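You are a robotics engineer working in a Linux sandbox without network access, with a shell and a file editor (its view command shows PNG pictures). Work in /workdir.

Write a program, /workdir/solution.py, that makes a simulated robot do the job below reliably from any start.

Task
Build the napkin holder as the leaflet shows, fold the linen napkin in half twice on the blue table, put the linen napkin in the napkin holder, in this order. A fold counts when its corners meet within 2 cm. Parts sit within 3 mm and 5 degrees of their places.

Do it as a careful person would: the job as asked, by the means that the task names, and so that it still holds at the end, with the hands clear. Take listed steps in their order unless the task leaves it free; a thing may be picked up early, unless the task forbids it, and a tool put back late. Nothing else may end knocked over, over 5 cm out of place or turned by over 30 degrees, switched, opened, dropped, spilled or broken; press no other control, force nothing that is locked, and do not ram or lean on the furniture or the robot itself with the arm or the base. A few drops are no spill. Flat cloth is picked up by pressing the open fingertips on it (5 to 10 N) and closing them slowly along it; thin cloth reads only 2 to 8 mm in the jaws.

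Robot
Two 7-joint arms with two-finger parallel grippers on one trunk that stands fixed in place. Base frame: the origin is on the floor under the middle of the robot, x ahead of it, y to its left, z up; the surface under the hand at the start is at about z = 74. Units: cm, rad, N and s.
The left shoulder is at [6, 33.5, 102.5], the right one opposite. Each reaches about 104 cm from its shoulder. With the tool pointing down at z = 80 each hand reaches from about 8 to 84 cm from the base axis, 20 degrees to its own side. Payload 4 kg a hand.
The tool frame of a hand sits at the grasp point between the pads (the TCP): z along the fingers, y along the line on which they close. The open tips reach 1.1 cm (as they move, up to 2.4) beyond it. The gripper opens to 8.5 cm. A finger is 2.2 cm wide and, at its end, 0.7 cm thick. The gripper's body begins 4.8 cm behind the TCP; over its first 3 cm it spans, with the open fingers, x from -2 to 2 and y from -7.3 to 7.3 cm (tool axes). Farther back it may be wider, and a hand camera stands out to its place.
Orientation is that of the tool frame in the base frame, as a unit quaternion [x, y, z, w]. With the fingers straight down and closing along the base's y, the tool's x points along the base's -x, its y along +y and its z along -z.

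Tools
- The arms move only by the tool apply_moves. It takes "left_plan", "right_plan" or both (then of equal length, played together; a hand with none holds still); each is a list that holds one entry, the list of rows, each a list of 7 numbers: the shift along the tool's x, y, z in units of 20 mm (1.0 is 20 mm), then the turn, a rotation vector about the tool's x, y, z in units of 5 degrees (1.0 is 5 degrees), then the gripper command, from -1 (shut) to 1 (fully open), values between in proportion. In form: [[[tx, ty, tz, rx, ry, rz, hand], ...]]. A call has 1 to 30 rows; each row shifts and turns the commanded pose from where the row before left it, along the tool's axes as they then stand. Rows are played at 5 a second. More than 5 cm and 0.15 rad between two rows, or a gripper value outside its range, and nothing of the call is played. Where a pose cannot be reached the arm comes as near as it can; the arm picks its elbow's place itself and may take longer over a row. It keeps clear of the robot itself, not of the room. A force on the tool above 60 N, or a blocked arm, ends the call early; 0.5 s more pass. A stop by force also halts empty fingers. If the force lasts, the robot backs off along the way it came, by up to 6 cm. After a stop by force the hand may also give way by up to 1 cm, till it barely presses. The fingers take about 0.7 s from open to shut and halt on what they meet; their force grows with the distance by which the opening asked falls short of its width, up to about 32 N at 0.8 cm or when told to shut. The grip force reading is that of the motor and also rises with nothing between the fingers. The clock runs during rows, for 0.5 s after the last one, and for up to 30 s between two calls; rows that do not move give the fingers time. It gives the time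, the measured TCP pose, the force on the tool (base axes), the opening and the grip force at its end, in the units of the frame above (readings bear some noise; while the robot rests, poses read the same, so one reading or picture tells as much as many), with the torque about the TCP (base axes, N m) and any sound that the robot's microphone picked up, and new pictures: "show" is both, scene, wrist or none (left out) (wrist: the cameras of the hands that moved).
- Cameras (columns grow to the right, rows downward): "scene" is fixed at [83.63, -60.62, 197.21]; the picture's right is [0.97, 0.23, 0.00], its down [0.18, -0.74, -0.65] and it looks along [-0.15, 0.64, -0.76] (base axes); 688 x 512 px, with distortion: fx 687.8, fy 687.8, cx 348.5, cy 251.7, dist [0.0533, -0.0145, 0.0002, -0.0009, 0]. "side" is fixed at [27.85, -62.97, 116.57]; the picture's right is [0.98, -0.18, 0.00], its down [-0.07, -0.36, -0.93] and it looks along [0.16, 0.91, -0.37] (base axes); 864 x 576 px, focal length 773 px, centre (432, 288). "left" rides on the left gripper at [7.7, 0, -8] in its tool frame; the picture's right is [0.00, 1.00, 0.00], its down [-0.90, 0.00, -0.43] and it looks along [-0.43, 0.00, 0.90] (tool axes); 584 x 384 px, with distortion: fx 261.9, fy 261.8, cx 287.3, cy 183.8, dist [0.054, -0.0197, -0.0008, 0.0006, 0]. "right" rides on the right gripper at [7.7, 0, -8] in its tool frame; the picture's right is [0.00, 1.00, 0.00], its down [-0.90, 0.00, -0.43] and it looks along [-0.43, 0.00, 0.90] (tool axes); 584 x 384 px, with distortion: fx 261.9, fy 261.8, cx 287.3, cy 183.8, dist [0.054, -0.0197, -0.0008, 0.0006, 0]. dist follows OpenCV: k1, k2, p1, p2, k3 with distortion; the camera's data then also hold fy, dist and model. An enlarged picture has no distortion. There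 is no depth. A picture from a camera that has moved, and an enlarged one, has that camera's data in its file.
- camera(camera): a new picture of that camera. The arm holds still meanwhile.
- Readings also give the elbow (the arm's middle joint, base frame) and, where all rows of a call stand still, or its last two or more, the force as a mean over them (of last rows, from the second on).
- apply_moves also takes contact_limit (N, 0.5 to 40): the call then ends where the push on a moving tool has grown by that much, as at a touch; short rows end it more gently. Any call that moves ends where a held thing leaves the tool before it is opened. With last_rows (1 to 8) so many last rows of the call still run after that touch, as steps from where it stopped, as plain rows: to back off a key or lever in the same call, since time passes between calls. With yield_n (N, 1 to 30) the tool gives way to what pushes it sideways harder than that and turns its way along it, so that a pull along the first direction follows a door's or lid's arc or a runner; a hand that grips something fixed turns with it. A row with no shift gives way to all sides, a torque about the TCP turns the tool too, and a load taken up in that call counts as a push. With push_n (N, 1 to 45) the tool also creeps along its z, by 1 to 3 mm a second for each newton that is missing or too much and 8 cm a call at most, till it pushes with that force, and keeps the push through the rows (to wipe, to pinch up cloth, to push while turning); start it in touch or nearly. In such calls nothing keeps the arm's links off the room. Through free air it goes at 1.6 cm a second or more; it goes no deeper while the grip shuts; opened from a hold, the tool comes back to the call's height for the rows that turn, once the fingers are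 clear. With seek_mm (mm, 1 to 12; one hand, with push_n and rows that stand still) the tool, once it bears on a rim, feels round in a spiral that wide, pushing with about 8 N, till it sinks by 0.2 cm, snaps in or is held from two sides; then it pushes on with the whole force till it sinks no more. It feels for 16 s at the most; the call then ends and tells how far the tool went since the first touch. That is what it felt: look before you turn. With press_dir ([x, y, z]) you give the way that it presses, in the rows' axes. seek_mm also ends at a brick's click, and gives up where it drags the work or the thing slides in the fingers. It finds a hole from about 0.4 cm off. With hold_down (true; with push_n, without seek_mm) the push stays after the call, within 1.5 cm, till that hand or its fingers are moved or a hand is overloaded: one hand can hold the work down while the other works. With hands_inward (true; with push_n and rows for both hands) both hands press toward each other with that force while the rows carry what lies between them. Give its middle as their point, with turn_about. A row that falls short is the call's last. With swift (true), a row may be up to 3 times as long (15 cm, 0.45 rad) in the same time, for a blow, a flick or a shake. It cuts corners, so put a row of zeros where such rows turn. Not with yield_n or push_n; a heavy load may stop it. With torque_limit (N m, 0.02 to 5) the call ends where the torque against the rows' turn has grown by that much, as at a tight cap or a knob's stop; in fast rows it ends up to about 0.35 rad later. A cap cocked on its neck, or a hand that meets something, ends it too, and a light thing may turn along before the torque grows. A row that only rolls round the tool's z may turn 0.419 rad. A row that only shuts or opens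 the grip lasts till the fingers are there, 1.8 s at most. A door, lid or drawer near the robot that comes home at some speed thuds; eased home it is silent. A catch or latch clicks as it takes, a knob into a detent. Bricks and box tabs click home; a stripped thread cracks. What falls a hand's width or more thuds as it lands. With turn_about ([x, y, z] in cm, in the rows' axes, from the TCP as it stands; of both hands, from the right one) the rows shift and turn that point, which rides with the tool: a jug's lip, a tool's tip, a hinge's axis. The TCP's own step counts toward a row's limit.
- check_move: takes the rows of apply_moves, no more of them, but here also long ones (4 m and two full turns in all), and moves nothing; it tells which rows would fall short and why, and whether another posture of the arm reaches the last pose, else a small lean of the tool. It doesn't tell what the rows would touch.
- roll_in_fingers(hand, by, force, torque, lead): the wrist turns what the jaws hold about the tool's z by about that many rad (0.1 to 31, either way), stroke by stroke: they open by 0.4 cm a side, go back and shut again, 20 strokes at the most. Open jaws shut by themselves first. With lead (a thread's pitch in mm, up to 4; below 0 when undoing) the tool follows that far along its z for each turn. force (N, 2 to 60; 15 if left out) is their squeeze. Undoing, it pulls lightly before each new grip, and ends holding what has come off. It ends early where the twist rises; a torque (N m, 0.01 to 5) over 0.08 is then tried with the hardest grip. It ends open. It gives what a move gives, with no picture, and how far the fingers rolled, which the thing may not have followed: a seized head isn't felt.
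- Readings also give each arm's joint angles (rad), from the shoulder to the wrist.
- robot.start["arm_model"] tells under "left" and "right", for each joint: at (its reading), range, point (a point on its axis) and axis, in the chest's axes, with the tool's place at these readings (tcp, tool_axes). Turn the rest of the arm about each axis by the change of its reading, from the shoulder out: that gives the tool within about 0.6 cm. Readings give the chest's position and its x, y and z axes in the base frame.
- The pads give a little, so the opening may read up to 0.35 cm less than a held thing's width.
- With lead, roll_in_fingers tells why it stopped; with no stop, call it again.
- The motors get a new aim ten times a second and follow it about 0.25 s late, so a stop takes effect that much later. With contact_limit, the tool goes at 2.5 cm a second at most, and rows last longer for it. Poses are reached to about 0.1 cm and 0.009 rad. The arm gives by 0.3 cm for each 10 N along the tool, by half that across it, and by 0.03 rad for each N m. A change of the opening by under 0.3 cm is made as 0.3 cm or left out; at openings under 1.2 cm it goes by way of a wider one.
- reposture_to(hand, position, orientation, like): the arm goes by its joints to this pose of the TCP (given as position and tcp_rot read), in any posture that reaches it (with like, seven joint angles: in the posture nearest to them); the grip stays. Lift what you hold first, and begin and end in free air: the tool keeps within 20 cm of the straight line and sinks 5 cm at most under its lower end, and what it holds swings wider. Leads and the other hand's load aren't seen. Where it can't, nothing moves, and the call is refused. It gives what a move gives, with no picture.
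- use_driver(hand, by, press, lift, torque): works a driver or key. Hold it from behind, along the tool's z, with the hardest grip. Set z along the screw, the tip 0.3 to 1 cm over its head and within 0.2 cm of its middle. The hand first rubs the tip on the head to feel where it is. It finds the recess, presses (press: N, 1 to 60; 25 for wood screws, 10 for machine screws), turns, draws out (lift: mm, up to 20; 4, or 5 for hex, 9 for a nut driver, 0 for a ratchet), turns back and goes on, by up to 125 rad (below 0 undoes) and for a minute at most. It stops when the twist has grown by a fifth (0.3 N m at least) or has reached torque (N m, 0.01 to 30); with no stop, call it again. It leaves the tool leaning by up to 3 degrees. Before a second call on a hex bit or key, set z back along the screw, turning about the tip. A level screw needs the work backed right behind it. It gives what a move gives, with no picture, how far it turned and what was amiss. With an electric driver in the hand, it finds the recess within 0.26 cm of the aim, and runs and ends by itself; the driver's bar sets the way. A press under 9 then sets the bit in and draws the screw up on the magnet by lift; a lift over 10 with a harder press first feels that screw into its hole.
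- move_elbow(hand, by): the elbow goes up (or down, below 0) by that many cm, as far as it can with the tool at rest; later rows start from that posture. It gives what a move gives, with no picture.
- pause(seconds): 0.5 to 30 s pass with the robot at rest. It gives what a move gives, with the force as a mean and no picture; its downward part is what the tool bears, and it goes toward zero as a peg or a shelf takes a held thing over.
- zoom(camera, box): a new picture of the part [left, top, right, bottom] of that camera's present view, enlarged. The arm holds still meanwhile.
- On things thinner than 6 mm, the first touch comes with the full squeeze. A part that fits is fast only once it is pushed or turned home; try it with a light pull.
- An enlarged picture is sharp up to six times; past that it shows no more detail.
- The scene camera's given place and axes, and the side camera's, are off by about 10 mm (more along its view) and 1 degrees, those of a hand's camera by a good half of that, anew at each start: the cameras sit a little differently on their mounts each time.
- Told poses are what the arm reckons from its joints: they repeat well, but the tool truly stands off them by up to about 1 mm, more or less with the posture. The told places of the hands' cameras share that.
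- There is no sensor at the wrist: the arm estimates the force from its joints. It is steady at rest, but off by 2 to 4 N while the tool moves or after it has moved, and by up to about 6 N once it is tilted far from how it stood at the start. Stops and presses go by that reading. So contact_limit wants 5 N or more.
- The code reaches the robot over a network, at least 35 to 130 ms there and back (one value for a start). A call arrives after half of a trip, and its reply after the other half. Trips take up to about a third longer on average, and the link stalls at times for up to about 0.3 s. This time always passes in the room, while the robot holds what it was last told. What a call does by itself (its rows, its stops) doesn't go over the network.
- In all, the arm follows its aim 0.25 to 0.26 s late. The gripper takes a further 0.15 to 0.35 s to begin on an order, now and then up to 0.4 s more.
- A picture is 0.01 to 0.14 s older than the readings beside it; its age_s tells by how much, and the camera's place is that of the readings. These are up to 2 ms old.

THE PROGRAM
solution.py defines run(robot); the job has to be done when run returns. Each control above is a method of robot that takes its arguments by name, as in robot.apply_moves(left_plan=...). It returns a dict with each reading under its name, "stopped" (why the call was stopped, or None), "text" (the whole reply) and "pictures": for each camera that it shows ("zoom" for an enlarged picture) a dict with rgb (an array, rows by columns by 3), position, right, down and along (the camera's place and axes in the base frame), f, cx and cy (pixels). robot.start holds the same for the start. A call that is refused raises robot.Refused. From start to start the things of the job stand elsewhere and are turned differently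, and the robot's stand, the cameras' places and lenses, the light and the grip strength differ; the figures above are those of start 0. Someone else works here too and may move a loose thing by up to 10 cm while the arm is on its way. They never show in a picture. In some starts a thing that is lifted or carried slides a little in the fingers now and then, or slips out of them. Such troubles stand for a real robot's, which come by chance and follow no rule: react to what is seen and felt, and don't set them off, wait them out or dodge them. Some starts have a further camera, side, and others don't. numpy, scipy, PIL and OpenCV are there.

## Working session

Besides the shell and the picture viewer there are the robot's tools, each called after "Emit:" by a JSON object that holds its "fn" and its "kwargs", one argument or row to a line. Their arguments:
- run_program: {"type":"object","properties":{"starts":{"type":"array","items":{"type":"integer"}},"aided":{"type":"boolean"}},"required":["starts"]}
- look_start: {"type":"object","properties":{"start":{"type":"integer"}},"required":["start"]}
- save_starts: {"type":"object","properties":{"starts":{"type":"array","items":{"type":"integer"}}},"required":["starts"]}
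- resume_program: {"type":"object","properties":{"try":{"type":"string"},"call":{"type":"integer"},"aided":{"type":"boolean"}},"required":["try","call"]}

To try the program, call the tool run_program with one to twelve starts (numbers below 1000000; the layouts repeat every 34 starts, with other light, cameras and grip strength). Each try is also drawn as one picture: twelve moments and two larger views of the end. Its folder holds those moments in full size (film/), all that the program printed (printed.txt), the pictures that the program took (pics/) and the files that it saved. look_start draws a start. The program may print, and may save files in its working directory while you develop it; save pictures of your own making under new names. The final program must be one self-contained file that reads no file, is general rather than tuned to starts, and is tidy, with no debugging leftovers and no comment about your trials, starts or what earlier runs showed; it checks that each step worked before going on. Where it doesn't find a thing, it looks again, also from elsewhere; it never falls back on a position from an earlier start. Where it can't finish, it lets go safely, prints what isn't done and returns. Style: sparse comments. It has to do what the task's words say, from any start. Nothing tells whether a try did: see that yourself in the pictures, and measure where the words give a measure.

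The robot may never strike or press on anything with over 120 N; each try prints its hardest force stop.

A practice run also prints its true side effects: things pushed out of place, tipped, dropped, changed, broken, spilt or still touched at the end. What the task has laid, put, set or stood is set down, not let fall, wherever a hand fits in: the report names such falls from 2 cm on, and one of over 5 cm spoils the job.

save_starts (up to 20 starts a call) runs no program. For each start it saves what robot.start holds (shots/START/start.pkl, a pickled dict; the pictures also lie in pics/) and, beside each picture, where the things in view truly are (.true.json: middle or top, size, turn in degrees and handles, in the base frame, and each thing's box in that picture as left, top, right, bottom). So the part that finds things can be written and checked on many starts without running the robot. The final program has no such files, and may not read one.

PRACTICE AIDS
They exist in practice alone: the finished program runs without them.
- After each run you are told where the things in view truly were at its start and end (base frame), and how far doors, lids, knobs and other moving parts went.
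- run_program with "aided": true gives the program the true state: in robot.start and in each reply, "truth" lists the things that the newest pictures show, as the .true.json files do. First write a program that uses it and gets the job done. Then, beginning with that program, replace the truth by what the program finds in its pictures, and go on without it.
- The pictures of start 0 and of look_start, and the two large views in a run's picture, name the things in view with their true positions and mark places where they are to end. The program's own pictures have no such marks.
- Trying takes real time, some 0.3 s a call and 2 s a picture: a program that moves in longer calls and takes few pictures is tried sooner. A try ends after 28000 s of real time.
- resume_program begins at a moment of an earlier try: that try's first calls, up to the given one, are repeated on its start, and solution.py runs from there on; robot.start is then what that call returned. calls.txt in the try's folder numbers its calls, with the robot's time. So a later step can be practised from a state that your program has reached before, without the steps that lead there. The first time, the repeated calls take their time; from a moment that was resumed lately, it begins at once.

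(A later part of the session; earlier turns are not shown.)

```bash
cd /workdir && ls && wc -l src/*.py && cat mk.sh && grep -n "dbg" src/*.py | grep -v "^src/dbg.py"
```

```text
__pycache__
crop.py
crops.py
drops.py
e1.py
e2.py
e3.py
e4.py
e5.py
e6.py
e7.py
e8.py
ears.pkl
ears2.pkl
ed.py
exp.py
exp_047.py
exp_curl.py
exp_cycle.py
exp_drop.py
exp_ear.py
exp_ear2.py
exp_f2.py
exp_full.py
exp_reach.py
exp_scoop.py
exp_tuft.py
explib.py
f1.pkl
f1b.pkl
f1im.pkl
fl.py
fold_047.py
fold_old.py
folds.pkl
keep.py
last.py
lib.py
log.txt
mk.sh
mock.py
mont.py
pics
posts.pkl
res.py
rl.py
rooms.pkl
runs
sc.py
scoops.pkl
seen.py
shots
solution.py
spairs.py
src
src_bak_059
src_bak_060
src_bak_061
src_bak_062
src_bak_065
src_bak_071
src_bak_074
start0
states.pkl
sumry.py
t1.py
t10.py
t11.py
t12.py
t13.py
t14.py
t15.py
t16.py
t17.py
t18.py
t19.py
t2.py
t20.py
t21.py
t22.py
t23.py
t24.py
t25.py
t26.py
t27.py
t28.py
t29.py
t3.py
t30.py
t31.py
t32.py
t33.py
t34.py
t35.py
t36.py
t37.py
t38.py
t39.py
t4.py
t40.py
t41.py
t42.py
t43.py
t44.py
t45.py
t46.py
t47.py
t48.py
t49.py
t5.py
t50.py
t51.py
t6.py
t7.py
t8.py
t9.py
tl.py
undef.py
v
   219 src/base.py
   490 src/build.py
   151 src/cloth.py
   106 src/dbg.py
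   631 src/fold.py
   254 src/parts.py
    44 src/stray.py
   110 src/vision.py
  2005 total
cat src/base.py src/vision.py src/parts.py src/stray.py src/build.py src/cloth.py src/fold.py src/dbg.py "$@" > solution.py; python3 -m py_compile solution.py
src/build.py:71:        dbg('cal', self, share, fixes)
src/build.py:88:        dbg('parts', self)
src/build.py:106:        dbg('base', self, base, share)
src/build.py:184:            dbg('part', self, found, share)
src/build.py:206:        dbg('lifted', self)
src/build.py:241:        dbg('hover', self, goal)
src/build.py:245:        dbg('seek', self, goal)
src/build.py:248:            dbg('seek', self, goal)
src/build.py:266:        dbg('press', self, goal, proud)
src/build.py:294:        dbg('pushed', self, offset, moves[-1], arm.force)
src/build.py:333:                dbg('failed', self)
src/build.py:426:        dbg('shift', builder, tip_over, box.centre, goal.centre, opening, split(R), split(builder.tool_for(held, goal)[1]))
src/build.py:436:            dbg('lifted', builder)
src/build.py:445:            dbg('lifted', builder)
src/build.py:466:        dbg('nudge', self.builder, box.centre, shift)
src/fold.py:93:                dbg('seen', self, outline)
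src/fold.py:116:        dbg('pinched', self, poses)
src/fold.py:161:        dbg('lowest', self, tip, np.linalg.norm(across[0] @ (tip - lines[0][0])))
src/fold.py:206:            dbg('got', self)
src/fold.py:218:            dbg('taut', self, bool(pulled), round(self.span, 1), self.left.force)
src/fold.py:264:            dbg('ends', self, right, left, outline.seen[ends], [(round(self.clearance(pose, 3.4), 1), round(-pose[1][2, 2], 2)) for pose in poses.values()])
src/fold.py:288:                dbg('smooth', self, corner, missing)
src/fold.py:311:            dbg('curl', self, part, corner, curls[-1])
src/fold.py:330:            dbg('hem', self, round(missing, 2), round(outline.straight(start, sense, 0.7)[0], 1))
src/fold.py:341:        dbg('middles', self, 0, round(skew, 2), widths, round(outline.area / SIDE ** 2, 3), right, left)
src/fold.py:366:        dbg('combed', self)
src/fold.py:368:        dbg('hung', self)
src/fold.py:405:            dbg('corner', self, corner, far, round(width, 2), over)
src/fold.py:434:                dbg('bumped', self, k, self.rig.last['stopped'][:40], tip_of(self.left), tip_of(self.right))
src/fold.py:439:            dbg('took', self)
src/fold.py:472:        dbg('lean', self, lean)
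src/fold.py:474:        dbg('took', self)
src/fold.py:478:        dbg('took', self)
src/fold.py:496:        dbg('took', self)
src/fold.py:499:        dbg('took', self)
src/fold.py:552:        dbg('flat', self)
src/fold.py:567:        dbg('stowed', self, outline)
src/fold.py:587:                dbg('risk', self, near, far, flat and round(doubt(near, far, flat[0]), 2))
src/fold.py:591:                dbg('round', self, 1)
src/fold.py:595:                dbg('round', self, 0)
src/fold.py:610:                dbg('mishap', self, mishap)
src/stray.py:43:    dbg('strays', None, found)
```

```bash
cd /workdir && cat src/fold.py
```

```text
class Folder:
    """Spreads the napkin, folds it twice and lays it in the holder, with both hands."""

    def __init__(self, builder):
        self.builder, self.rig, self.room = builder, builder.rig, builder.room
        self.left, self.right = self.hands = self.rig.left, self.rig.right
        self.near, self.span, self.beside, self.misses, self.holds = self.room.near, SIDE - 2.6, 2.25, 0, {}
        self.grid = Grid((self.near - 2, -22), (self.near + 56, 104), 0.15)
        self.outside = max(self.near - 7, 21)
        self.where = np.array([self.near + 19, 76.0])
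        self.lay_out()

    def lay_out(self):
        """Shares out the table around the holder, as it now stands."""
        builder, room, grid = self.builder, self.room, self.grid
        self.base, self.solids = builder.base, [builder.base] + builder.seated() + builder.loose
        self.table = (room.grid.value(room.top, grid.xy) > 0.5) & ~grid.fill(self.base.footprint(), 0.5)
        self.lane = self.find_lane()
        self.track = max(self.lane + 1, min(self.lane + 6, math.sqrt(88.6 ** 2 - (self.near + 27.3) ** 2) - 33.5))
        self.parked = at(self.base.centre[:2] - (5, 5), 100), down(-2.2)

    def clearance(self, pose, width=0.0, leaflet=True):
        points = hand_points(*pose, width, dense=True)
        return min([self.room.leaflet_gap(points).min()] * leaflet + [s.gap(points).min() for s in self.solids])

    def find_lane(self):
        """The least y of the napkin's right hem that the leaning right hand allows."""
        for y in np.arange(self.base.footprint()[:, 1].max() + 3, 44, 0.5):
            poses = [self.drawn(y + 1)[self.right], self.hold((self.near + 3, y + 2), 0, 1.6, 0.3)[self.right],
                     pinch_pose(self.right, np.array([self.near + 20, y + 1, TABLE]), -QUARTER, 3.8, 0.3), self.edge_pose(self.right, y, -4, 1)]
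            if min(self.clearance(pose, 3.8, False) for pose in poses) > 0.9:
                break
        return float(y)

    def hold(self, start, angle, height, back=0.0, splay=(0.0, 0.3)):
        """Both hands on a line from the right fingertips at start; back swings the tips against the way of laying."""
        u = heading(angle)
        return {self.left: tip_pose(self.left, at(start + u * self.span, TABLE + height), angle - math.pi, perp(u) * back - u * splay[0]),
                self.right: tip_pose(self.right, at(start, TABLE + height), angle - math.pi, perp(u) * back + u * splay[1])}

    def drawn(self, y):
        """Both hands far out and low over the table, at the end of a draw."""
        start = np.array([self.near + 33.3, y])
        return {**self.hold(start, QUARTER, 2.2, -0.2), self.right: tip_pose(self.right, at(start, TABLE + 2.2), self.right.bearing(start) - math.pi + 0.15)}

    def across(self, y, path, back=0.0):
        """Stations for both hands, side by side, from pairs of the distance from the near edge and the height."""
        return [self.hold(np.array([max(self.near + d, self.outside), y]), QUARTER, height, back) for d, height in path]

    def carry(self, stations, step=3.0):
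        arms = list(stations[0])
        stopped = self.rig.move({arm: [s[arm] for s in stations] for arm in arms}, step)
        if stopped or min(arm.opening for arm in arms) < 0.05 or max(dist(arm.p, stations[-1][arm][0]) for arm in arms) > 3:
            raise Mishap("the napkin was not carried as planned")

    def take_up_line(self, slack=0.0):
        """Notes the distance between the pinches; gives the line that they lie on."""
        start, end = tip_of(self.right)[:2], tip_of(self.left)[:2]
        self.span = dist(start, end) - slack
        return start, angle_of(end - start)

    def see(self, height=42, spread=8.0, park=True):
        """The outline of the napkin, looked for around where it should be."""
        left, right, grid = self.left, self.right, self.grid
        lowest, seen = np.ones(grid.xy.shape[:2], np.float32), np.zeros(grid.xy.shape[:2], bool)
        spots = [self.where + Y * s for s in sorted({-spread, spread}, key=lambda s: abs(self.where[1] + s - left.p[1]))]
        spares = [np.array([self.near + 20, y]) for y in (self.lane + 10, self.lane + 35, 88)]
        left.width = 8.5
        for k in range(7):
            goals = {left: [raised(left, 86), overhead(left, spots.pop(0), height)]}
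            if park and k == 0:
                goals[right] = [raised(right, 88), self.parked]
            self.rig.move(goals)
            view = left.look()
            layer, ok = grid.seen(view, yellow(view), TABLE + 0.15)
            lowest, seen = np.where(ok, np.minimum(lowest, layer), lowest), seen | ok
            if spots:
                continue
            mask = largest(grid.grown(grid.grown((lowest > 0) & seen & self.table, -0.6), 0.6))
            mask = grid.grown(mask, 0.6) & (lowest > 0) & seen & self.table
            beyond = grid.grown(mask, 0.6) & self.table & ~seen
            if mask.sum() * grid.cell ** 2 < 60:
                if not spares:
                    break
                spots = [spares.pop(0)]
            elif beyond.sum() > 20 and k < 5 and park:
                spots = [np.median(grid.xy[beyond], 0)]
            else:
                outline = Outline(grid, mask, seen & self.table)
                self.where = outline.centre
                dbg('seen', self, outline)
                return outline
        raise Trouble("the napkin was not found on the table")

    def gather(self, poses, width, drift):
        """Presses the open fingertips on the cloth and closes them slowly; the hands drift meanwhile."""
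        rig, n = self.rig, math.ceil(width / 0.9)
        rig.move({a: [(p + UP * 0.6, R), (p + UP * 0.3, R)] for a, (p, R) in poses.items()}, step=0.7)
        rig.play({a: [(a.p, a.R, width)] * 5 for a in poses}, push_n=8)
        shares = np.clip(np.arange(n + 4) / n, 0, 1)
        widths = width * (1 - shares)
        # The tips reach farther as they close, so the hand backs off in step.
        backs = [0.8 * (tip_reach(w) - tip_reach(width)) for w in widths]
        rig.play({a: [(a.p + drift * t - a.R[:, 2] * b, a.R, w) for t, b, w in zip(shares, backs, widths[1:])] for a in poses}, push_n=8)

    def pinch(self, poses, width, drift=np.zeros(3)):
        rig = self.rig
        for arm in poses:
            arm.width = width
        rig.move({a: [raised(a, 86), within(a, at(p, 86.5), R), (p + UP * 2.5, R)] for a, (p, R) in poses.items()})
        if max(dist(a.p, p + UP * 2.5) for a, (p, R) in poses.items()) > 0.8:
            raise Mishap("the hands did not reach the napkin")
        self.gather(poses, width, drift)
        dbg('pinched', self, poses)
        if min(a.opening for a in poses) < 0.05:
            raise Mishap("a pinch came up empty")

    def test_grip(self, arms):
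        self.carry([{a: within(a, a.p + UP * 3, a.R) for a in arms}], 1.5)

    def let_go(self, arms, width=4.0):
        self.rig.play({a: [(a.p, a.R, w) for w in (width / 2, width, width, width)] for a in arms})
        self.rig.move({a: [(a.p - a.R[:, 2] * 6, None), within(a, a.p - a.R[:, 2] * 8 + UP * 8 - at(X, 0) * 6, a.R)] for a in arms}, step=3)

    def move_aside(self):
        """Lifts the crumpled napkin off whatever it covers, and lays it down farther to the left."""
        left = self.left
        outline = self.see(park=False)
        spot = at(outline.centre + Y * 2, TABLE)
        goal = np.array([self.near + 17, spot[1] + (7 if spot[1] < 86 else -18), TABLE])
        try:
            self.pinch({left: pinch_pose(left, spot, -QUARTER, 5)}, 5)
            self.carry([{left: tip_pose(left, tip, -QUARTER)} for tip in (spot + (0, 2, 14), goal + (0, 2, 14), goal + UP * 3)], 2)
        except Mishap as mishap:
            print("Moving the napkin aside:", mishap)
        self.let_go([left], 6)

    def lowest_corner(self, plumb):
        """The lowest point of the hanging napkin, from two places of the right hand's camera."""
        right, lines = self.right, []
        way = heading(right.bearing(plumb))
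        right.width = 8.5
        for side in (5, -5):
            right.go(at(plumb - way * 15 + perp(way) * side, 96), down(angle_of(way) - math.pi, way * 1.15))
            self.rig.call("pause", seconds=1.0)
            view = right.look()
            cloth = np.argwhere(cv2.morphologyEx(((yellow(view) > 0) & (view.free > 0)).astype(np.uint8), cv2.MORPH_OPEN, np.ones((3, 3))))
            ground = view.ground(cloth[:, ::-1], TABLE)
            over_table = self.grid.value(self.grid.grown(self.table, -2.0) & (self.grid.xy[..., 0] < self.room.foot[0] - 3), ground) > 0.5
            mask = np.zeros(view.free.shape, bool)
            mask[tuple(cloth[over_table].T)] = True
            if mask.sum() < 300:
                return None
            rays = view.rays(np.argwhere(largest(mask))[:, ::-1])
            rays /= np.linalg.norm(rays, axis=1, keepdims=True)
            lines.append((view.pos, unit(rays[np.argsort(rays[:, 2] / (rays[:, :2] @ way))[:8]].mean(0))))
        across = [np.eye(3) - np.outer(d, d) for _, d in lines]
        tip = np.linalg.solve(sum(across), sum(m @ p for m, (p, _) in zip(across, lines)))
        dbg('lowest', self, tip, np.linalg.norm(across[0] @ (tip - lines[0][0])))
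        return tip if np.linalg.norm(across[0] @ (tip - lines[0][0])) < 1.2 and dist(tip[:2], plumb) < 13 else None

    def inset(self):
        """How far inside a hem to pinch: both fingertips on the cloth, and deeper after a miss."""
        return 2.2 + 0.6 * (self.misses % 3)

    def hang(self, outline, plumb):
        """Lifts the napkin by a hem near a corner."""
        left = self.left
        options = []
        for score, k in outline.corners() or [(0, int(np.argmax(outline.seen)))]:
            for sense in (1, -1):
                run = outline.straight(k, sense)[0]
                j = (k + sense * int(np.clip(run - 1.5, 6.5, 8.5) / Outline.STEP)) % len(outline.points)
                spot = at(outline.points[j] + outline.inward(j) * self.inset(), TABLE)
                for yaw in angle_of(outline.inward(j)) + np.array([QUARTER, -QUARTER]):
                    pose = pinch_pose(left, spot, yaw, 3.4)
                    if outline.seen[j] and self.clearance(pose, 3.4) > 0.8 and left.stretch(*pose) < 0:
                        options.append((score + 0.3 * min(run, 11) + 0.5 * min(left.wrist_room(*pose), 2), yaw, pose))
        if not options:
            raise Trouble("the napkin lies out of reach")
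        _, yaw, pose = sorted(options, key=lambda o: -o[0])[2 * self.misses % len(options)]
        self.pinch({left: pose}, 3.4)
        self.test_grip([left])
        self.carry([{left: tip_pose(left, at(tip_of(left), 88), yaw)}, {left: tip_pose(left, at((tip_of(left)[:2] + plumb) / 2, 112), -QUARTER)},
                    {left: tip_pose(left, at(plumb, 122), -QUARTER)}], 3.5)

    def catch_corner(self, plumb):
        """Takes the lowest corner of the hanging napkin with the right hand."""
        left, right = self.left, self.right
        for z in (133, 125, 117, 130, 121, 109):
            self.carry([{left: tip_pose(left, at(plumb, z), -QUARTER)}])
            tip = self.lowest_corner(plumb)
            if tip is None:
                continue
            if tip[2] < 86:
                self.carry([{left: tip_pose(left, tip_of(left) + UP * (86 - tip[2]), -QUARTER)}], 1.5)
                tip = at(tip, 86)
            way = heading(right.bearing(tip))
            R = down(angle_of(way) - math.pi, way * 1.35)
            p = tip + UP * 2.0 - R[:, 2] * 0.4
            right.via([(p - R[:, 2] * 7, R), (p, R)], step=2)
            right.grip(0, rows=4)
            right.grip(0)
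            dbg('got', self)
            if right.opening > 0.05:
                self.span = 0.97 * dist(tip_of(left), tip + UP * 2.0)
                return
            right.go(p - R[:, 2] * 8, width=8.5)
        raise Mishap("the napkin's lowest corner was not caught")

    def tauten(self, reach=SIDE - 2.5):
        """Moves the left hand outward until the hem between the hands pulls."""
        if self.span < reach - 1.5:
            pulled = self.left.go(self.left.p + at(Y, 0) * (reach - self.span), step=0.4, contact_limit=7)
            self.take_up_line(1.2 if pulled else 0)
            dbg('taut', self, bool(pulled), round(self.span, 1), self.left.force)

    def draw(self, y):
        """Draws the hanging napkin over the table's near edge, so that it lies out behind the hands."""
        self.carry(self.across(y, ((5, 39), (-7, 38), (-7, 19), (5, 11))), 3.4)
        self.carry(self.across(y, ((23, 9),)) + [self.drawn(y)], 2.4)
        self.where = np.array([self.near + 19, y + SIDE / 2 - 1])

    def corner_pinch(self, arm, corner, along, inward):
        return pinch_pose(arm, at(corner + along * 1.3 + inward * self.inset(), TABLE), angle_of(inward) - QUARTER, 3.4)

    def shake_out(self, outline):
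        """Gets two neighbouring corners of a crumpled napkin into the hands, and draws it out."""
        left, right = self.left, self.right
        plumb = np.array([self.near + 12, 53.0])
        self.hang(outline, plumb)
        self.catch_corner(plumb)
        self.draw(self.track + 2)
        self.let_go([left], 3.5)
        self.where = np.array([self.near + 12, self.track + 24])
        outline, held = self.see(40, 0, park=False), tip_of(right)[:2]
        # The first corner along the outline has no cloth lying on its hem.
        first, poses = np.argmin(np.linalg.norm(outline.points - held, axis=1)), []
        for k in sorted((k for _, k in outline.corners()), key=lambda k: (first - k) % len(outline.points)):
            corner, along = outline.points[k], outline.straight(k, 1)[1]
            p, R = self.corner_pinch(left, corner, along, perp(along))
            if 23 < dist(corner, held) < 38 and corner[0] < held[0] - 9 and corner[1] > held[1] + 6:
                poses += [(p, R)] * bool(min(apart((p + UP * z, R), (right.p, right.R)) for z in (0, 10)) > 3)
        ends = self.near_ends(outline)
        if not poses or ends and dist(*outline.points[ends]) > 30 and outline.points[ends, 0].max() < held[0] - 9:
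            return self.let_go([right])
        self.pinch({left: poses[0]}, 3.4)
        self.test_grip([left])
        start, angle = self.take_up_line()
        self.carry([{arm: within(arm, at(arm.p, 88), arm.R) for arm in self.hands},
                    self.hold(np.array([self.near + 19, self.track]), (angle + QUARTER) / 2, 26)] + self.across(self.track, ((10, 36),)))
        self.tauten()
        self.draw(self.track)
        self.let_go(self.hands)

    def near_ends(self, outline):
        """The two near corners of the outline, if both hands can take them."""
        ends = outline.near_corners()
        right, left = outline.points[ends]
        if 15 < dist(right, left) < 44 and left[1] - right[1] > 12:
            poses = self.end_pinches(outline, ends)
            dbg('ends', self, right, left, outline.seen[ends], [(round(self.clearance(pose, 3.4), 1), round(-pose[1][2, 2], 2)) for pose in poses.values()])
< truncated lines 265-383 >
...max(abs(shift) / 1.2, abs(twist) / 0.085))), 1]
        self.rig.play({left: [(left.p + at(X, 0) * shift * t, turn(UP, twist * t) @ left.R, 8.5) for t in shares]}, push_n=9)
        left.go(left.p + UP * 4)
        self.where = self.where + X * shift

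    def take_end(self, outline, length, overhang, depth, thickness):
        """Takes the folded napkin's near end by its faces, in both hands; gives its near and its far left corner."""
        middle, n, extent, _ = outline.frame(X)
        end, oblong = middle - n * length / 2, length > 30
        for overhang in overhang + np.array([0, 0, 0.3, 0.3, -0.2, 0.5]):
            spot = end + n * (overhang + 2)
            shift = self.near + 2 - spot[0]
            self.slide(spot + X * max(shift, 0), angle_of(n), shift, -angle_of(n))
            outline = self.see(36, 0)
            stations = [np.array([self.near + d, outline.centre[1]]) for d in (2.5, length - overhang - 3)]
            a, b = (outline.hem(station, Y, 1.5) - Y * 0.2 for station in stations)
            n = unit(b - a) if oblong else outline.frame(X)[1]
            far = outline.hem(b - perp(n) * 3.5, n, 2.5) + perp(n) * 3.5 - n * (extent - length) / 2
            corner = np.array([far[0] - n[0] * length, a[1] - n[1] * (2.5 + overhang)])
            width = a[1] - outline.hem(stations[0], -Y, 1.5)[1] - 0.1
            end = corner - perp(n) * width / 2
            over = self.near - corner[0] - np.array([0, n[1] * width])
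            dbg('corner', self, corner, far, round(width, 2), over)
            if np.abs(over - overhang).max() < 0.45:
                # The cloth draws back a little as it is lifted.
                self.holds = {self.left: (over[0] - self.beside - 0.7, depth), self.right: (over[1] - self.beside - 0.3, width - depth)}
                if self.scoop(corner[1] - depth, corner[1] - width + depth, thickness):
                    return corner, far
        raise Mishap("the napkin's end could not be taken")

    def edge_pose(self, arm, y, height, lean, out=0.0, width=8):
        """The lower fingertip beside the table's edge; it points at the edge a little, which keeps the knuckles off it."""
        side, yaw, lean, height = (1, -math.pi, lean, height) if arm is self.left else (-1, 0, min(lean, 0.95), max(height, -3.9))
        return jaw_pose(np.array([self.near - self.beside - out, y, TABLE + height]), turn(UP, 0.18 * side) @ down(yaw, -Y * side * lean), width)

    def scoop(self, left_y, right_y, thickness):
        """Brings a finger of each hand up under the overhang and shuts the hands; backs out again if a layer is missing."""
        way = [(4, 14, 0.9, 0.5), (4, 1.5, 1, 0), (4, -4.4, 1, 0), (0, -4.4, 1, 0), (0, -3.4, 1, 0), (0, -1.5, 1, 0.3), (0, 1.2, 1.2, -0.25)]

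        def pose(arm, back, *station):
            return self.edge_pose(arm, left_y + back if arm is self.left else right_y - back, *station)

        def move(stations, *pace, **kw):
            return self.rig.move({a: [pose(a, *station) for station in stations] for a in self.hands}, *pace, **kw)

        def jaws(widths):
            self.rig.play({a: [(*pose(a, *way[-1], now), then) for now, then in zip(widths, widths[1:])] for a in self.hands})
        self.left.width = self.right.width = 8
        move(way[:2])
        for k in range(2, len(way)):
            if move([way[k]], 0.9, 0.06, contact_limit=15):
                dbg('bumped', self, k, self.rig.last['stopped'][:40], tip_of(self.left), tip_of(self.right))
                self.beside = min(self.beside + 0.15, 2.7)
                break
        else:
            jaws(np.clip(8 - 0.85 * np.arange(14), 0, 8))
            dbg('took', self)
            if self.left.opening > thickness and self.right.opening > 0.1:
                return True
            jaws(np.clip(0.85 * np.arange(14), 0, 8))
        move(way[k - 1:0:-1], 1.0, 0.08)
        move(way[:1])
        return False

    def turned(self, corner, yaw, share, leans, offset):
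        """Both hands with the held end's left corner at this point, that share of the way through turning it over."""
        left, right, n, roll = self.left, self.right, heading(yaw), math.pi * share
        tips = {a: corner + at(n * math.cos(roll), -math.sin(roll)) * deep - at(perp(n) * side, 0) for a, (deep, side) in self.holds.items()}
        stop = left.plane(*tip_pose(left, tips[left], yaw, -perp(n) * leans[0], n)) - 0.35
        return {left: tip_pose(left, tips[left], min(yaw - math.pi + roll, stop), -perp(n) * leans[0], n),
                right: tip_pose(right, tips[right] + np.array(offset) * share, yaw - roll, perp(n) * leans[1], n)}

    def drop_flaps(self, arms):
        """Opens the hands, and takes the outer fingers away so that the held hems fall flat."""
        self.rig.play({a: [(a.p, a.R, 1.3)] * 2 for a in arms})
        self.rig.play({a: [(*jaw_pose(tip_of(a), a.R, w, -1), 3.2) for w in (0, 0.6, 1.3, 1.9, 1.9, 1.9)] for a in arms})

    def fold_twice(self, outline):
        left, right = self.hands
        corner, far = self.take_end(outline, SIDE, 3.4, 2.1, 0.175)
        n = unit(far - corner)
        far = far - n * 0.35 + perp(n) * 0.2
        path = ((0.14, 6.5, 0.25), (0.4, 12, 0.5), (0.62, 11.5, 0.7), (0.82, 7.5, 0.87), (0.95, 3.2, 0.97), (1, 1.1, 1))
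        # The right hand stays a little high and leans as far as the holder allows, so that it does not drag the lower half.
        for lean in (0.6, 0.5, 0.4, 0.3, 0.2):
            stations = [self.turned(at(corner + (far - corner) * t, TABLE + h), angle_of(n), share, (1.2 - 0.25 * t, 0.95 + (lean - 0.95) * t), (0, 0.5, 1.7))
                        for t, h, share in path]
            if min(self.clearance(station[right], 5.5, False) for station in stations[-3:]) > 1.5:
                break
        dbg('lean', self, lean)
        self.carry(stations, 2.0)
        dbg('took', self)
        # The left hand keeps the corners in place while the right one lets go.
        self.drop_flaps([right])
        right.via([within(right, right.p - right.R[:, 2] * 5, right.R), within(right, right.p + UP * 12 - at(n + perp(n), 0) * 5, right.R)], step=1.5)
        dbg('took', self)
        self.rig.play({left: [(*jaw_pose(tip_of(left), left.R, w), behind) for w, behind in ((0.6, 0.3), (1.2, 0.6), (1.8, 1.3), (2, 2), (2, 2), (2, 2))]})
        left.via([(left.p + at(perp(n) * 3.5, 0.1), None), within(left, left.p + at(perp(n) * 5, 9), left.R)], step=1.2)
        self.where = far - (n + perp(n)) * SIDE / 4

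    def lay_in(self, outline):
        """Takes the folded napkin by its corners and trails it over the holder's side onto the base."""
        middle, n, _, _ = outline.frame(X)
        self.slide(middle, -0.8, self.near + 14 - middle[0], QUARTER - angle_of(n))
        outline = self.see(34, 0)
        if outline.notches().max() > 1.52:
            raise Mishap("the napkin's corners do not meet")
        length = outline.frame(X)[2] - 0.6
        corner, _ = self.take_end(outline, length, 3.7, 2.5, 0.265)
        yaw = wrap(self.base.yaw, QUARTER)
        n = heading(yaw)
        side = self.base.centre[:2] + perp(n) * SIDE / 4
        self.carry([self.turned(at(corner + X * d, TABLE + h), 0, share, (1.1, 0.9), (0, 0.7, 0)) for d, h, share in ((3, 9, 0.25), (9, 26, 0.5))], 2.5)
        dbg('took', self)
        path = ((-17.5, 26, 0.5, 0.9), (-17.5, 19.5, 0.5, 0.9), (-11, 17.5, 0.55, 0.9), (-4, 12.5, 0.75, 0.8), (2.5, 8, 0.9, 0.55), (length / 2 - 0.4, 3.4, 1, 0.35))
        self.carry([self.turned(at(side + n * d, TABLE + h), yaw, share, (lean, lean), (0, 0.7, 0)) for d, h, share, lean in path], 2.5)
        dbg('took', self)
        self.drop_flaps(self.hands)
        self.rig.move({a: [within(a, a.p + UP * z, a.R) for z in (5, 12)] for a in self.hands}, 1.5)

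    def put_down(self):
        """Lays whatever the hands hold on the table, and lets go."""
        rig, arms = self.rig, [a for a in self.hands if 0.05 < a.opening < 1.4]
        if any(tip_of(a)[2] > TABLE + 5 or tip_of(a)[0] < self.near for a in arms):
            if len(arms) == 1:
                idle = self.right if arms == [self.left] else self.left
                idle.go(*within(idle, idle.p - idle.R[:, 2] * 3 + UP * 4, idle.R), width=4)
                idle.via([raised(idle, 90), ASIDE if idle is self.right else tip_pose(idle, (self.near + 14, 82, 100), -QUARTER)])
            self.span = min(dist(tip_of(self.left), tip_of(self.right)), 44)
            rig.move({a: [within(a, a.p + at(X, 1) * max(self.near + 8 - a.p[0], 0), a.R)] for a in arms}, 3)
            for d, height in ((12, 48 if len(arms) == 1 else 38), (15, 22), (22, 3)):
                start = at((self.near + d, self.track + (8 if arms == [self.right] else 22)), TABLE + height)
                poses = self.across(self.track, ((d, height),))[0] if len(arms) == 2 else {arms[0]: tip_pose(arms[0], start, -2.0)}
                rig.move({a: [poses[a]] for a in arms}, 3)
            self.where = np.array([self.near + 16, self.track + 16])
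        elif arms:
            rig.move({a: [(a.p + UP * min(0, TABLE + 1.8 - tip_of(a)[2]), None)] for a in arms}, 1.5)
        arms = [a for a in self.hands if a in arms or tip_of(a)[2] < TABLE + 12]
        if arms:
            self.let_go(arms)

    def look_in_holder(self):
        """Finds the holder again; gives the outline of the napkin if some of it lies there."""
        left, right, grid = self.left, self.right, self.grid
        if left.p[1] < self.base.centre[1] + 36:
            left.via([raised(left, 90), tip_pose(left, (self.near + 14, self.base.centre[1] + 45, 100), -QUARTER)])
        view, _ = self.builder.look_at_holder(right)
        self.lay_out()
        layer, seen = grid.seen(view, lemon(view), BASE_TOP + 0.4)
        cloth = grid.grown(grid.grown((layer > 0) & seen, -0.45), 0.45) & grid.fill(self.base.footprint(), 3)
        if np.sum(cloth & grid.fill(self.base.footprint(), -2.5)) * grid.cell ** 2 < 25:
            return None
        return Outline(grid, largest(cloth), seen)

    def fetch(self, outline):
        """Takes the napkin off the holder and back to the table."""
        left, skew = self.left, wrap(self.base.yaw, QUARTER)
        spots = self.base.points([(x, y, 1.2) for x in np.arange(-8, 8.1) for y in np.arange(-8, 8.1)])
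        depths = np.minimum(self.grid.value(self.grid.depth(self.grid.fill(outline.points)), spots), 4.5)
        poses = [(depth, pinch_pose(left, spot, skew - QUARTER, 5)) for depth, spot in zip(depths, spots) if depth > 1]
        options = [(depth + min(gap, 3), pose) for depth, pose in poses
                   if (gap := min(part.gap(hand_points(*pose, 5, dense=True)).min() for part in self.solids[1:])) > 0.5]
        if options:
            self.right.go(*ASIDE)
            self.pinch({left: sorted(options, key=lambda o: -o[0])[3 * self.misses % len(options)][1]}, 5)
            self.carry([{left: tip_pose(left, at(tip_of(left), 106), -QUARTER)}], 2)
            self.put_down()

    def fold_and_stow(self, middles):
        dbg('flat', self)
        self.fold_once(*middles)
        outline = self.see(40, 0)
        _, _, length, width = outline.frame(X)
        if not SIDE - 0.6 < length < SIDE + 1.2 or not SIDE / 2 - 0.3 < width < SIDE / 2 + 1.2 or outline.notches()[:2].max() > 1.45:
            raise Mishap("the first fold is not even")
        self.fold_twice(outline)
        outline = self.see(34, 0)
        _, _, length, width = outline.frame(X)
        if not SIDE / 2 - 0.5 < length < SIDE / 2 + 1.1 or width > SIDE / 2 + 1.6 or outline.notches().max() > 1.7:
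            raise Mishap("the second fold is not even")
        self.look_in_holder()
        self.right.go(*self.parked)
        self.lay_in(outline)
        outline = self.look_in_holder()
        dbg('stowed', self, outline)
        if not outline or outline.area < 0.2 * SIDE ** 2 or max(outline.frame(X)[2:]) > SIDE / 2 + 2.3:
            raise Mishap("the napkin does not lie folded in the holder")
        if np.abs((outline.points - self.base.centre[:2]) @ self.base.axes[:2, :2]).max() > SOCKET + 0.6:
            raise Mishap("the napkin lies over the holder's side")

    def spread(self):
        """Draws the napkin out until it lies fit to be folded; gives the middles of its side hems."""
        areas, far, declined = [], UNSEEN, 0
        while self.rig.last["t"] < PATIENCE:
            outline = self.see()
            if outline.area > 0.75 * SIDE ** 2 and self.smooth(outline):
                outline = self.see()
            area = outline.area / SIDE ** 2
            ends = self.near_ends(outline) if area > 0.42 else None
            flat = ends and area > 0.87 and self.middles(outline, ends)
            draws = 1 if area < 0.65 else 2 if max(areas[-2:] + [area]) < 0.87 else 6
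            stuck = not flat and len(areas) >= draws and area < areas[-draws] + 0.03
            if ends and not stuck:
                near = self.curls(outline) if area > 0.75 else UNSEEN
                dbg('risk', self, near, far, flat and round(doubt(near, far, flat[0]), 2))
                if flat and doubt(near, far, flat[0]) < 0.35 + 0.4 * declined:
                    return flat[1]
                # A draw turns the napkin over, which swaps its near and far corners and reverses its shear.
                dbg('round', self, 1)
                self.draw_again(outline, ends)
                areas, far, declined = areas + [area], near, declined + bool(flat)
            else:
                dbg('round', self, 0)
                self.shake_out(outline)
                areas, far, declined = [], UNSEEN, 0
            self.misses = 0
        raise Trouble("the napkin did not come to lie flat")

    def work(self):
        while self.rig.last["t"] < PATIENCE:
            try:
                stray = self.misses and self.look_in_holder()
                if stray:
                    self.fetch(stray)
                return self.fold_and_stow(self.spread())
            except Mishap as mishap:
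                print("Starting over:", mishap)
                dbg('mishap', self, mishap)
                self.misses += 1
                self.put_down()
        raise Trouble("the napkin did not come to lie evenly folded in the holder")


def run(robot):
    rig = Rig(robot)
    builder, folder = Builder(rig), None
    try:
        builder.build()
        builder.make_room()
        folder = Folder(builder)
        folder.work()
        print("The holder is built, and the napkin lies in it, folded twice.")
    except Trouble as trouble:
        print(f"Stopped, because {trouble}. Not done:", *["building the holder,"] * (len(builder.filled) < 7), "folding the napkin and putting it in.")
        if builder.holding():
            builder.set_down(builder.origin)
        elif folder:
            folder.put_down()
    rig.move({arm: [raised(arm, 100)] for arm in (rig.left, rig.right)})
```

```bash
cd /workdir && sed -n 262,385p src/fold.py
```

```text
        if 15 < dist(right, left) < 44 and left[1] - right[1] > 12:
            poses = self.end_pinches(outline, ends)
            dbg('ends', self, right, left, outline.seen[ends], [(round(self.clearance(pose, 3.4), 1), round(-pose[1][2, 2], 2)) for pose in poses.values()])
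            if apart(*poses.values()) > 1 and all(self.clearance(pose, 3.4) > 0.3 and -pose[1][2, 2] > 0.6 for pose in poses.values()):
                return ends
        return None

    def end_pinches(self, outline, ends):
        u, poses = unit(np.diff(outline.points[ends], axis=0)[0]), {}
        for arm, k in zip((self.right, self.left), ends):
            inward = unit(unit(outline.along(k, 3) - outline.points[k]) + unit(outline.along(k, -3) - outline.points[k]) + outline.inward(k))
            spot = outline.points[k] + inward * 1.8 - perp(u) * (self.inset() - 1.2)
            corner, diagonal, missing = outline.dog_ear(k)
            if missing > DOG_EAR:
                # A pinch on a creased corner would crease it more.
                spot = corner + u * np.sign(u @ diagonal) * 5 - perp(u) * self.inset()
            poses[arm] = pinch_pose(arm, at(spot, TABLE), QUARTER + np.clip(angle_of(u) - QUARTER, -0.5, 0.5) - math.pi, 3.4)
        return poses

    def smooth(self, outline):
        """Strokes dog-ears at the near corners open with the shut fingertips and presses them flat; tells whether there were any."""
        left, found = self.left, False
        for corner, inward, missing in map(outline.dog_ear, outline.near_corners()):
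            poses = [tip_pose(left, at(corner + inward * d, TABLE + h), angle_of(inward) - QUARTER, -inward * 0.5)
                     for d, h in ((7, 10), (7, 2), (5.5, 0.45), (1.2, 0.45))]
            if missing > DOG_EAR and corner[0] > self.near and min(map(self.clearance, poses)) > 0.8:
                dbg('smooth', self, corner, missing)
                left.width, found = 0, True
                left.via([raised(left, 86)] + poses[:2])
                left.via(poses[2:], step=0.8)
                left.push(8, rows=8)
                left.go(left.p + UP * 4, step=1.5)
        return found

    def curls(self, outline):
        """How far the near right and left corners curl up: seen from outside and low, so much of them seems to be missing."""
        corners, curls = outline.points[outline.near_corners()], []
        looks = {self.right: overhead(self.right, corners[0] + (4, 3), 21, -math.pi, (0.2, 0.7)),
                 self.left: overhead(self.left, corners[1] + (3, -3), 21, -0.8, heading(-0.8) * 0.5)}
        self.left.width = self.right.width = 8.5
        self.rig.move({arm: [raised(arm, 88), pose] for arm, pose in looks.items()})
        for arm, corner in zip(looks, corners):
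            view = arm.look()
            layer, seen = self.grid.seen(view, yellow(view), TABLE + 0.15)
            cloth = (layer > 0) & seen & self.table & self.grid.fill(outline.points, 2)
            if cloth.sum() * self.grid.cell ** 2 < 60:
                raise Mishap("the napkin does not lie where it should")
            part = Outline(self.grid, largest(cloth), seen)
            curls.append(part.dog_ear(np.argmin(np.linalg.norm(part.points - corner, axis=1)))[2])
            dbg('curl', self, part, corner, curls[-1])
        return np.array(curls)

    def draw_again(self, outline, ends):
        self.pinch(self.end_pinches(outline, ends), 3.4)
        self.test_grip(self.hands)
        start, angle = self.take_up_line()
        self.carry([self.hold(start + X * 2, angle, 12)] + self.across(self.track, ((10, 34),)))
        if max(outline.dog_ear(k)[2] for k in ends) <= DOG_EAR:
            self.tauten()
        self.draw(self.track)
        self.let_go(self.hands)

    def middles(self, outline, ends):
        """The cloth's shear and the middles of the side hems, if all lies flat but for the far hem, which a draw leaves turned over."""
        corners, hems = [], []
        for k, sense in zip(ends, (1, -1)):
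            corner, inward, missing = outline.dog_ear(k)
            start = (k + sense * 12 * (missing > DOG_EAR)) % len(outline.points)
            dbg('hem', self, round(missing, 2), round(outline.straight(start, sense, 0.7)[0], 1))
            if missing > 1.55 or outline.straight(start, sense, 0.7)[0] < 24:
                return None
            corners.append(corner + inward * 0.35 if missing > DOG_EAR else outline.points[k])
            hems.append(outline.along(start, sense * np.arange(0, 22, Outline.STEP)))

        def halfway(shift):
            return [hem[np.argmin(np.abs(np.linalg.norm(hem - corner, axis=1) - SIDE / 2 + 0.1 - shift * side))]
                    for hem, corner, side in zip(hems, corners, (1, -1))]
        right, left = halfway(0)
        skew, widths = dist(corners[0], left) - dist(corners[1], right), np.array([dist(right, left), dist(*corners)])
        dbg('middles', self, 0, round(skew, 2), widths, round(outline.area / SIDE ** 2, 3), right, left)
        if abs(skew) < 1.6 and np.abs(widths - SIDE + 0.2).max() < 0.8 and abs(angle_of(left - right) - QUARTER) < 0.25:
            # A slanted crease makes up for the shear in the cloth.
            return skew, halfway(np.clip(0.35 * skew - 0.15, -0.45, 0.25))
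        return None

    def release(self, ahead, steps):
        """Opens the fingers while they move on, so that the tuft falls forward."""
        self.rig.play({a: [(*within(a, a.p + at(ahead * d, 0), a.R), w) for d, w in steps] for a in self.hands})
        self.rig.move({a: [within(a, a.p + at(ahead * 0.8, z), a.R) for z in (3, 12)] for a in self.hands}, step=2)

    def fold_once(self, right, left):
        u = unit(left - right)
        yaw = angle_of(u) - math.pi
        self.pinch({self.right: pinch_pose(self.right, at(right + u * 1.0, TABLE), yaw, 3.8, 0.15),
                    self.left: pinch_pose(self.left, at(left - u * 1.1, TABLE), yaw, 3.8)}, 3.8)
        self.test_grip(self.hands)
        start, angle = self.take_up_line(-0.1)
        depth = min(self.room.leaflet_gap(at((self.near, self.lane + dy), TABLE)) for dy in (0, 18)) / 0.81
        end = np.array([self.near + 2 + np.clip((depth - SIDE) / 2, 1, 2.5), self.lane + 4])
        # Close to the trunk the right arm cannot go far to the left without meeting the other.
        run, splay = min(27, 44 + end[0] / 2 - end[1]), (-0.2, 0.3)
        self.carry([self.hold(start, angle, 8), self.hold(start, angle, 20)])
        # The table's edge combs the far hem open.
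        self.carry(self.across(self.track, ((-7, 20), (-7, 10), (2, 8), (18, 8)), 0.3))
        dbg('combed', self)
        self.carry(self.across(self.track, ((19, 22),)) + [self.hold(end + [5, 10], 0.8, 23, 0.1), self.hold(end + Y * run, 0, 22, 0.3, splay)], 2.8)
        dbg('hung', self)
        # A shallow touchdown keeps the hems from turning under.
        self.carry([self.hold(end + Y * d, 0, h, 0.3, splay) for d, h in ((run, 21), (run - 0.5, 17.4), (13, 13.6), (7, 7), (0, 1.6))], 2)
        self.release(-Y, ((0, 0.5), (0, 1.0), (0.2, 1.4), (0.5, 1.8), (0.8, 2), (1, 2)))
        self.where = end + (self.span / 2, 7)

    def slide(self, spot, yaw, shift, twist):
        """Shifts and twists the folded napkin under the open left fingertips, which press on this spot."""
        left = self.left
        p, R = pinch_pose(left, at(spot + X * min(shift, 0), TABLE), yaw - math.pi, 8.5)
        p[0] -= min(shift, 0)
        left.width = 8.5
        left.via([raised(left, 86), (at(p, 86), R), (p + UP * 3.5, R)])
        left.go(p + UP * 0.6, step=0.9)
        left.push(9, rows=5)
        shares = np.r_[0, 0, 0, np.linspace(0, 1, 4 + int(max(abs(shift) / 1.2, abs(twist) / 0.085))), 1]
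        self.rig.play({left: [(left.p + at(X, 0) * shift * t, turn(UP, twist * t) @ left.R, 8.5) for t in shares]}, push_n=9)
        left.go(left.p + UP * 4)
```

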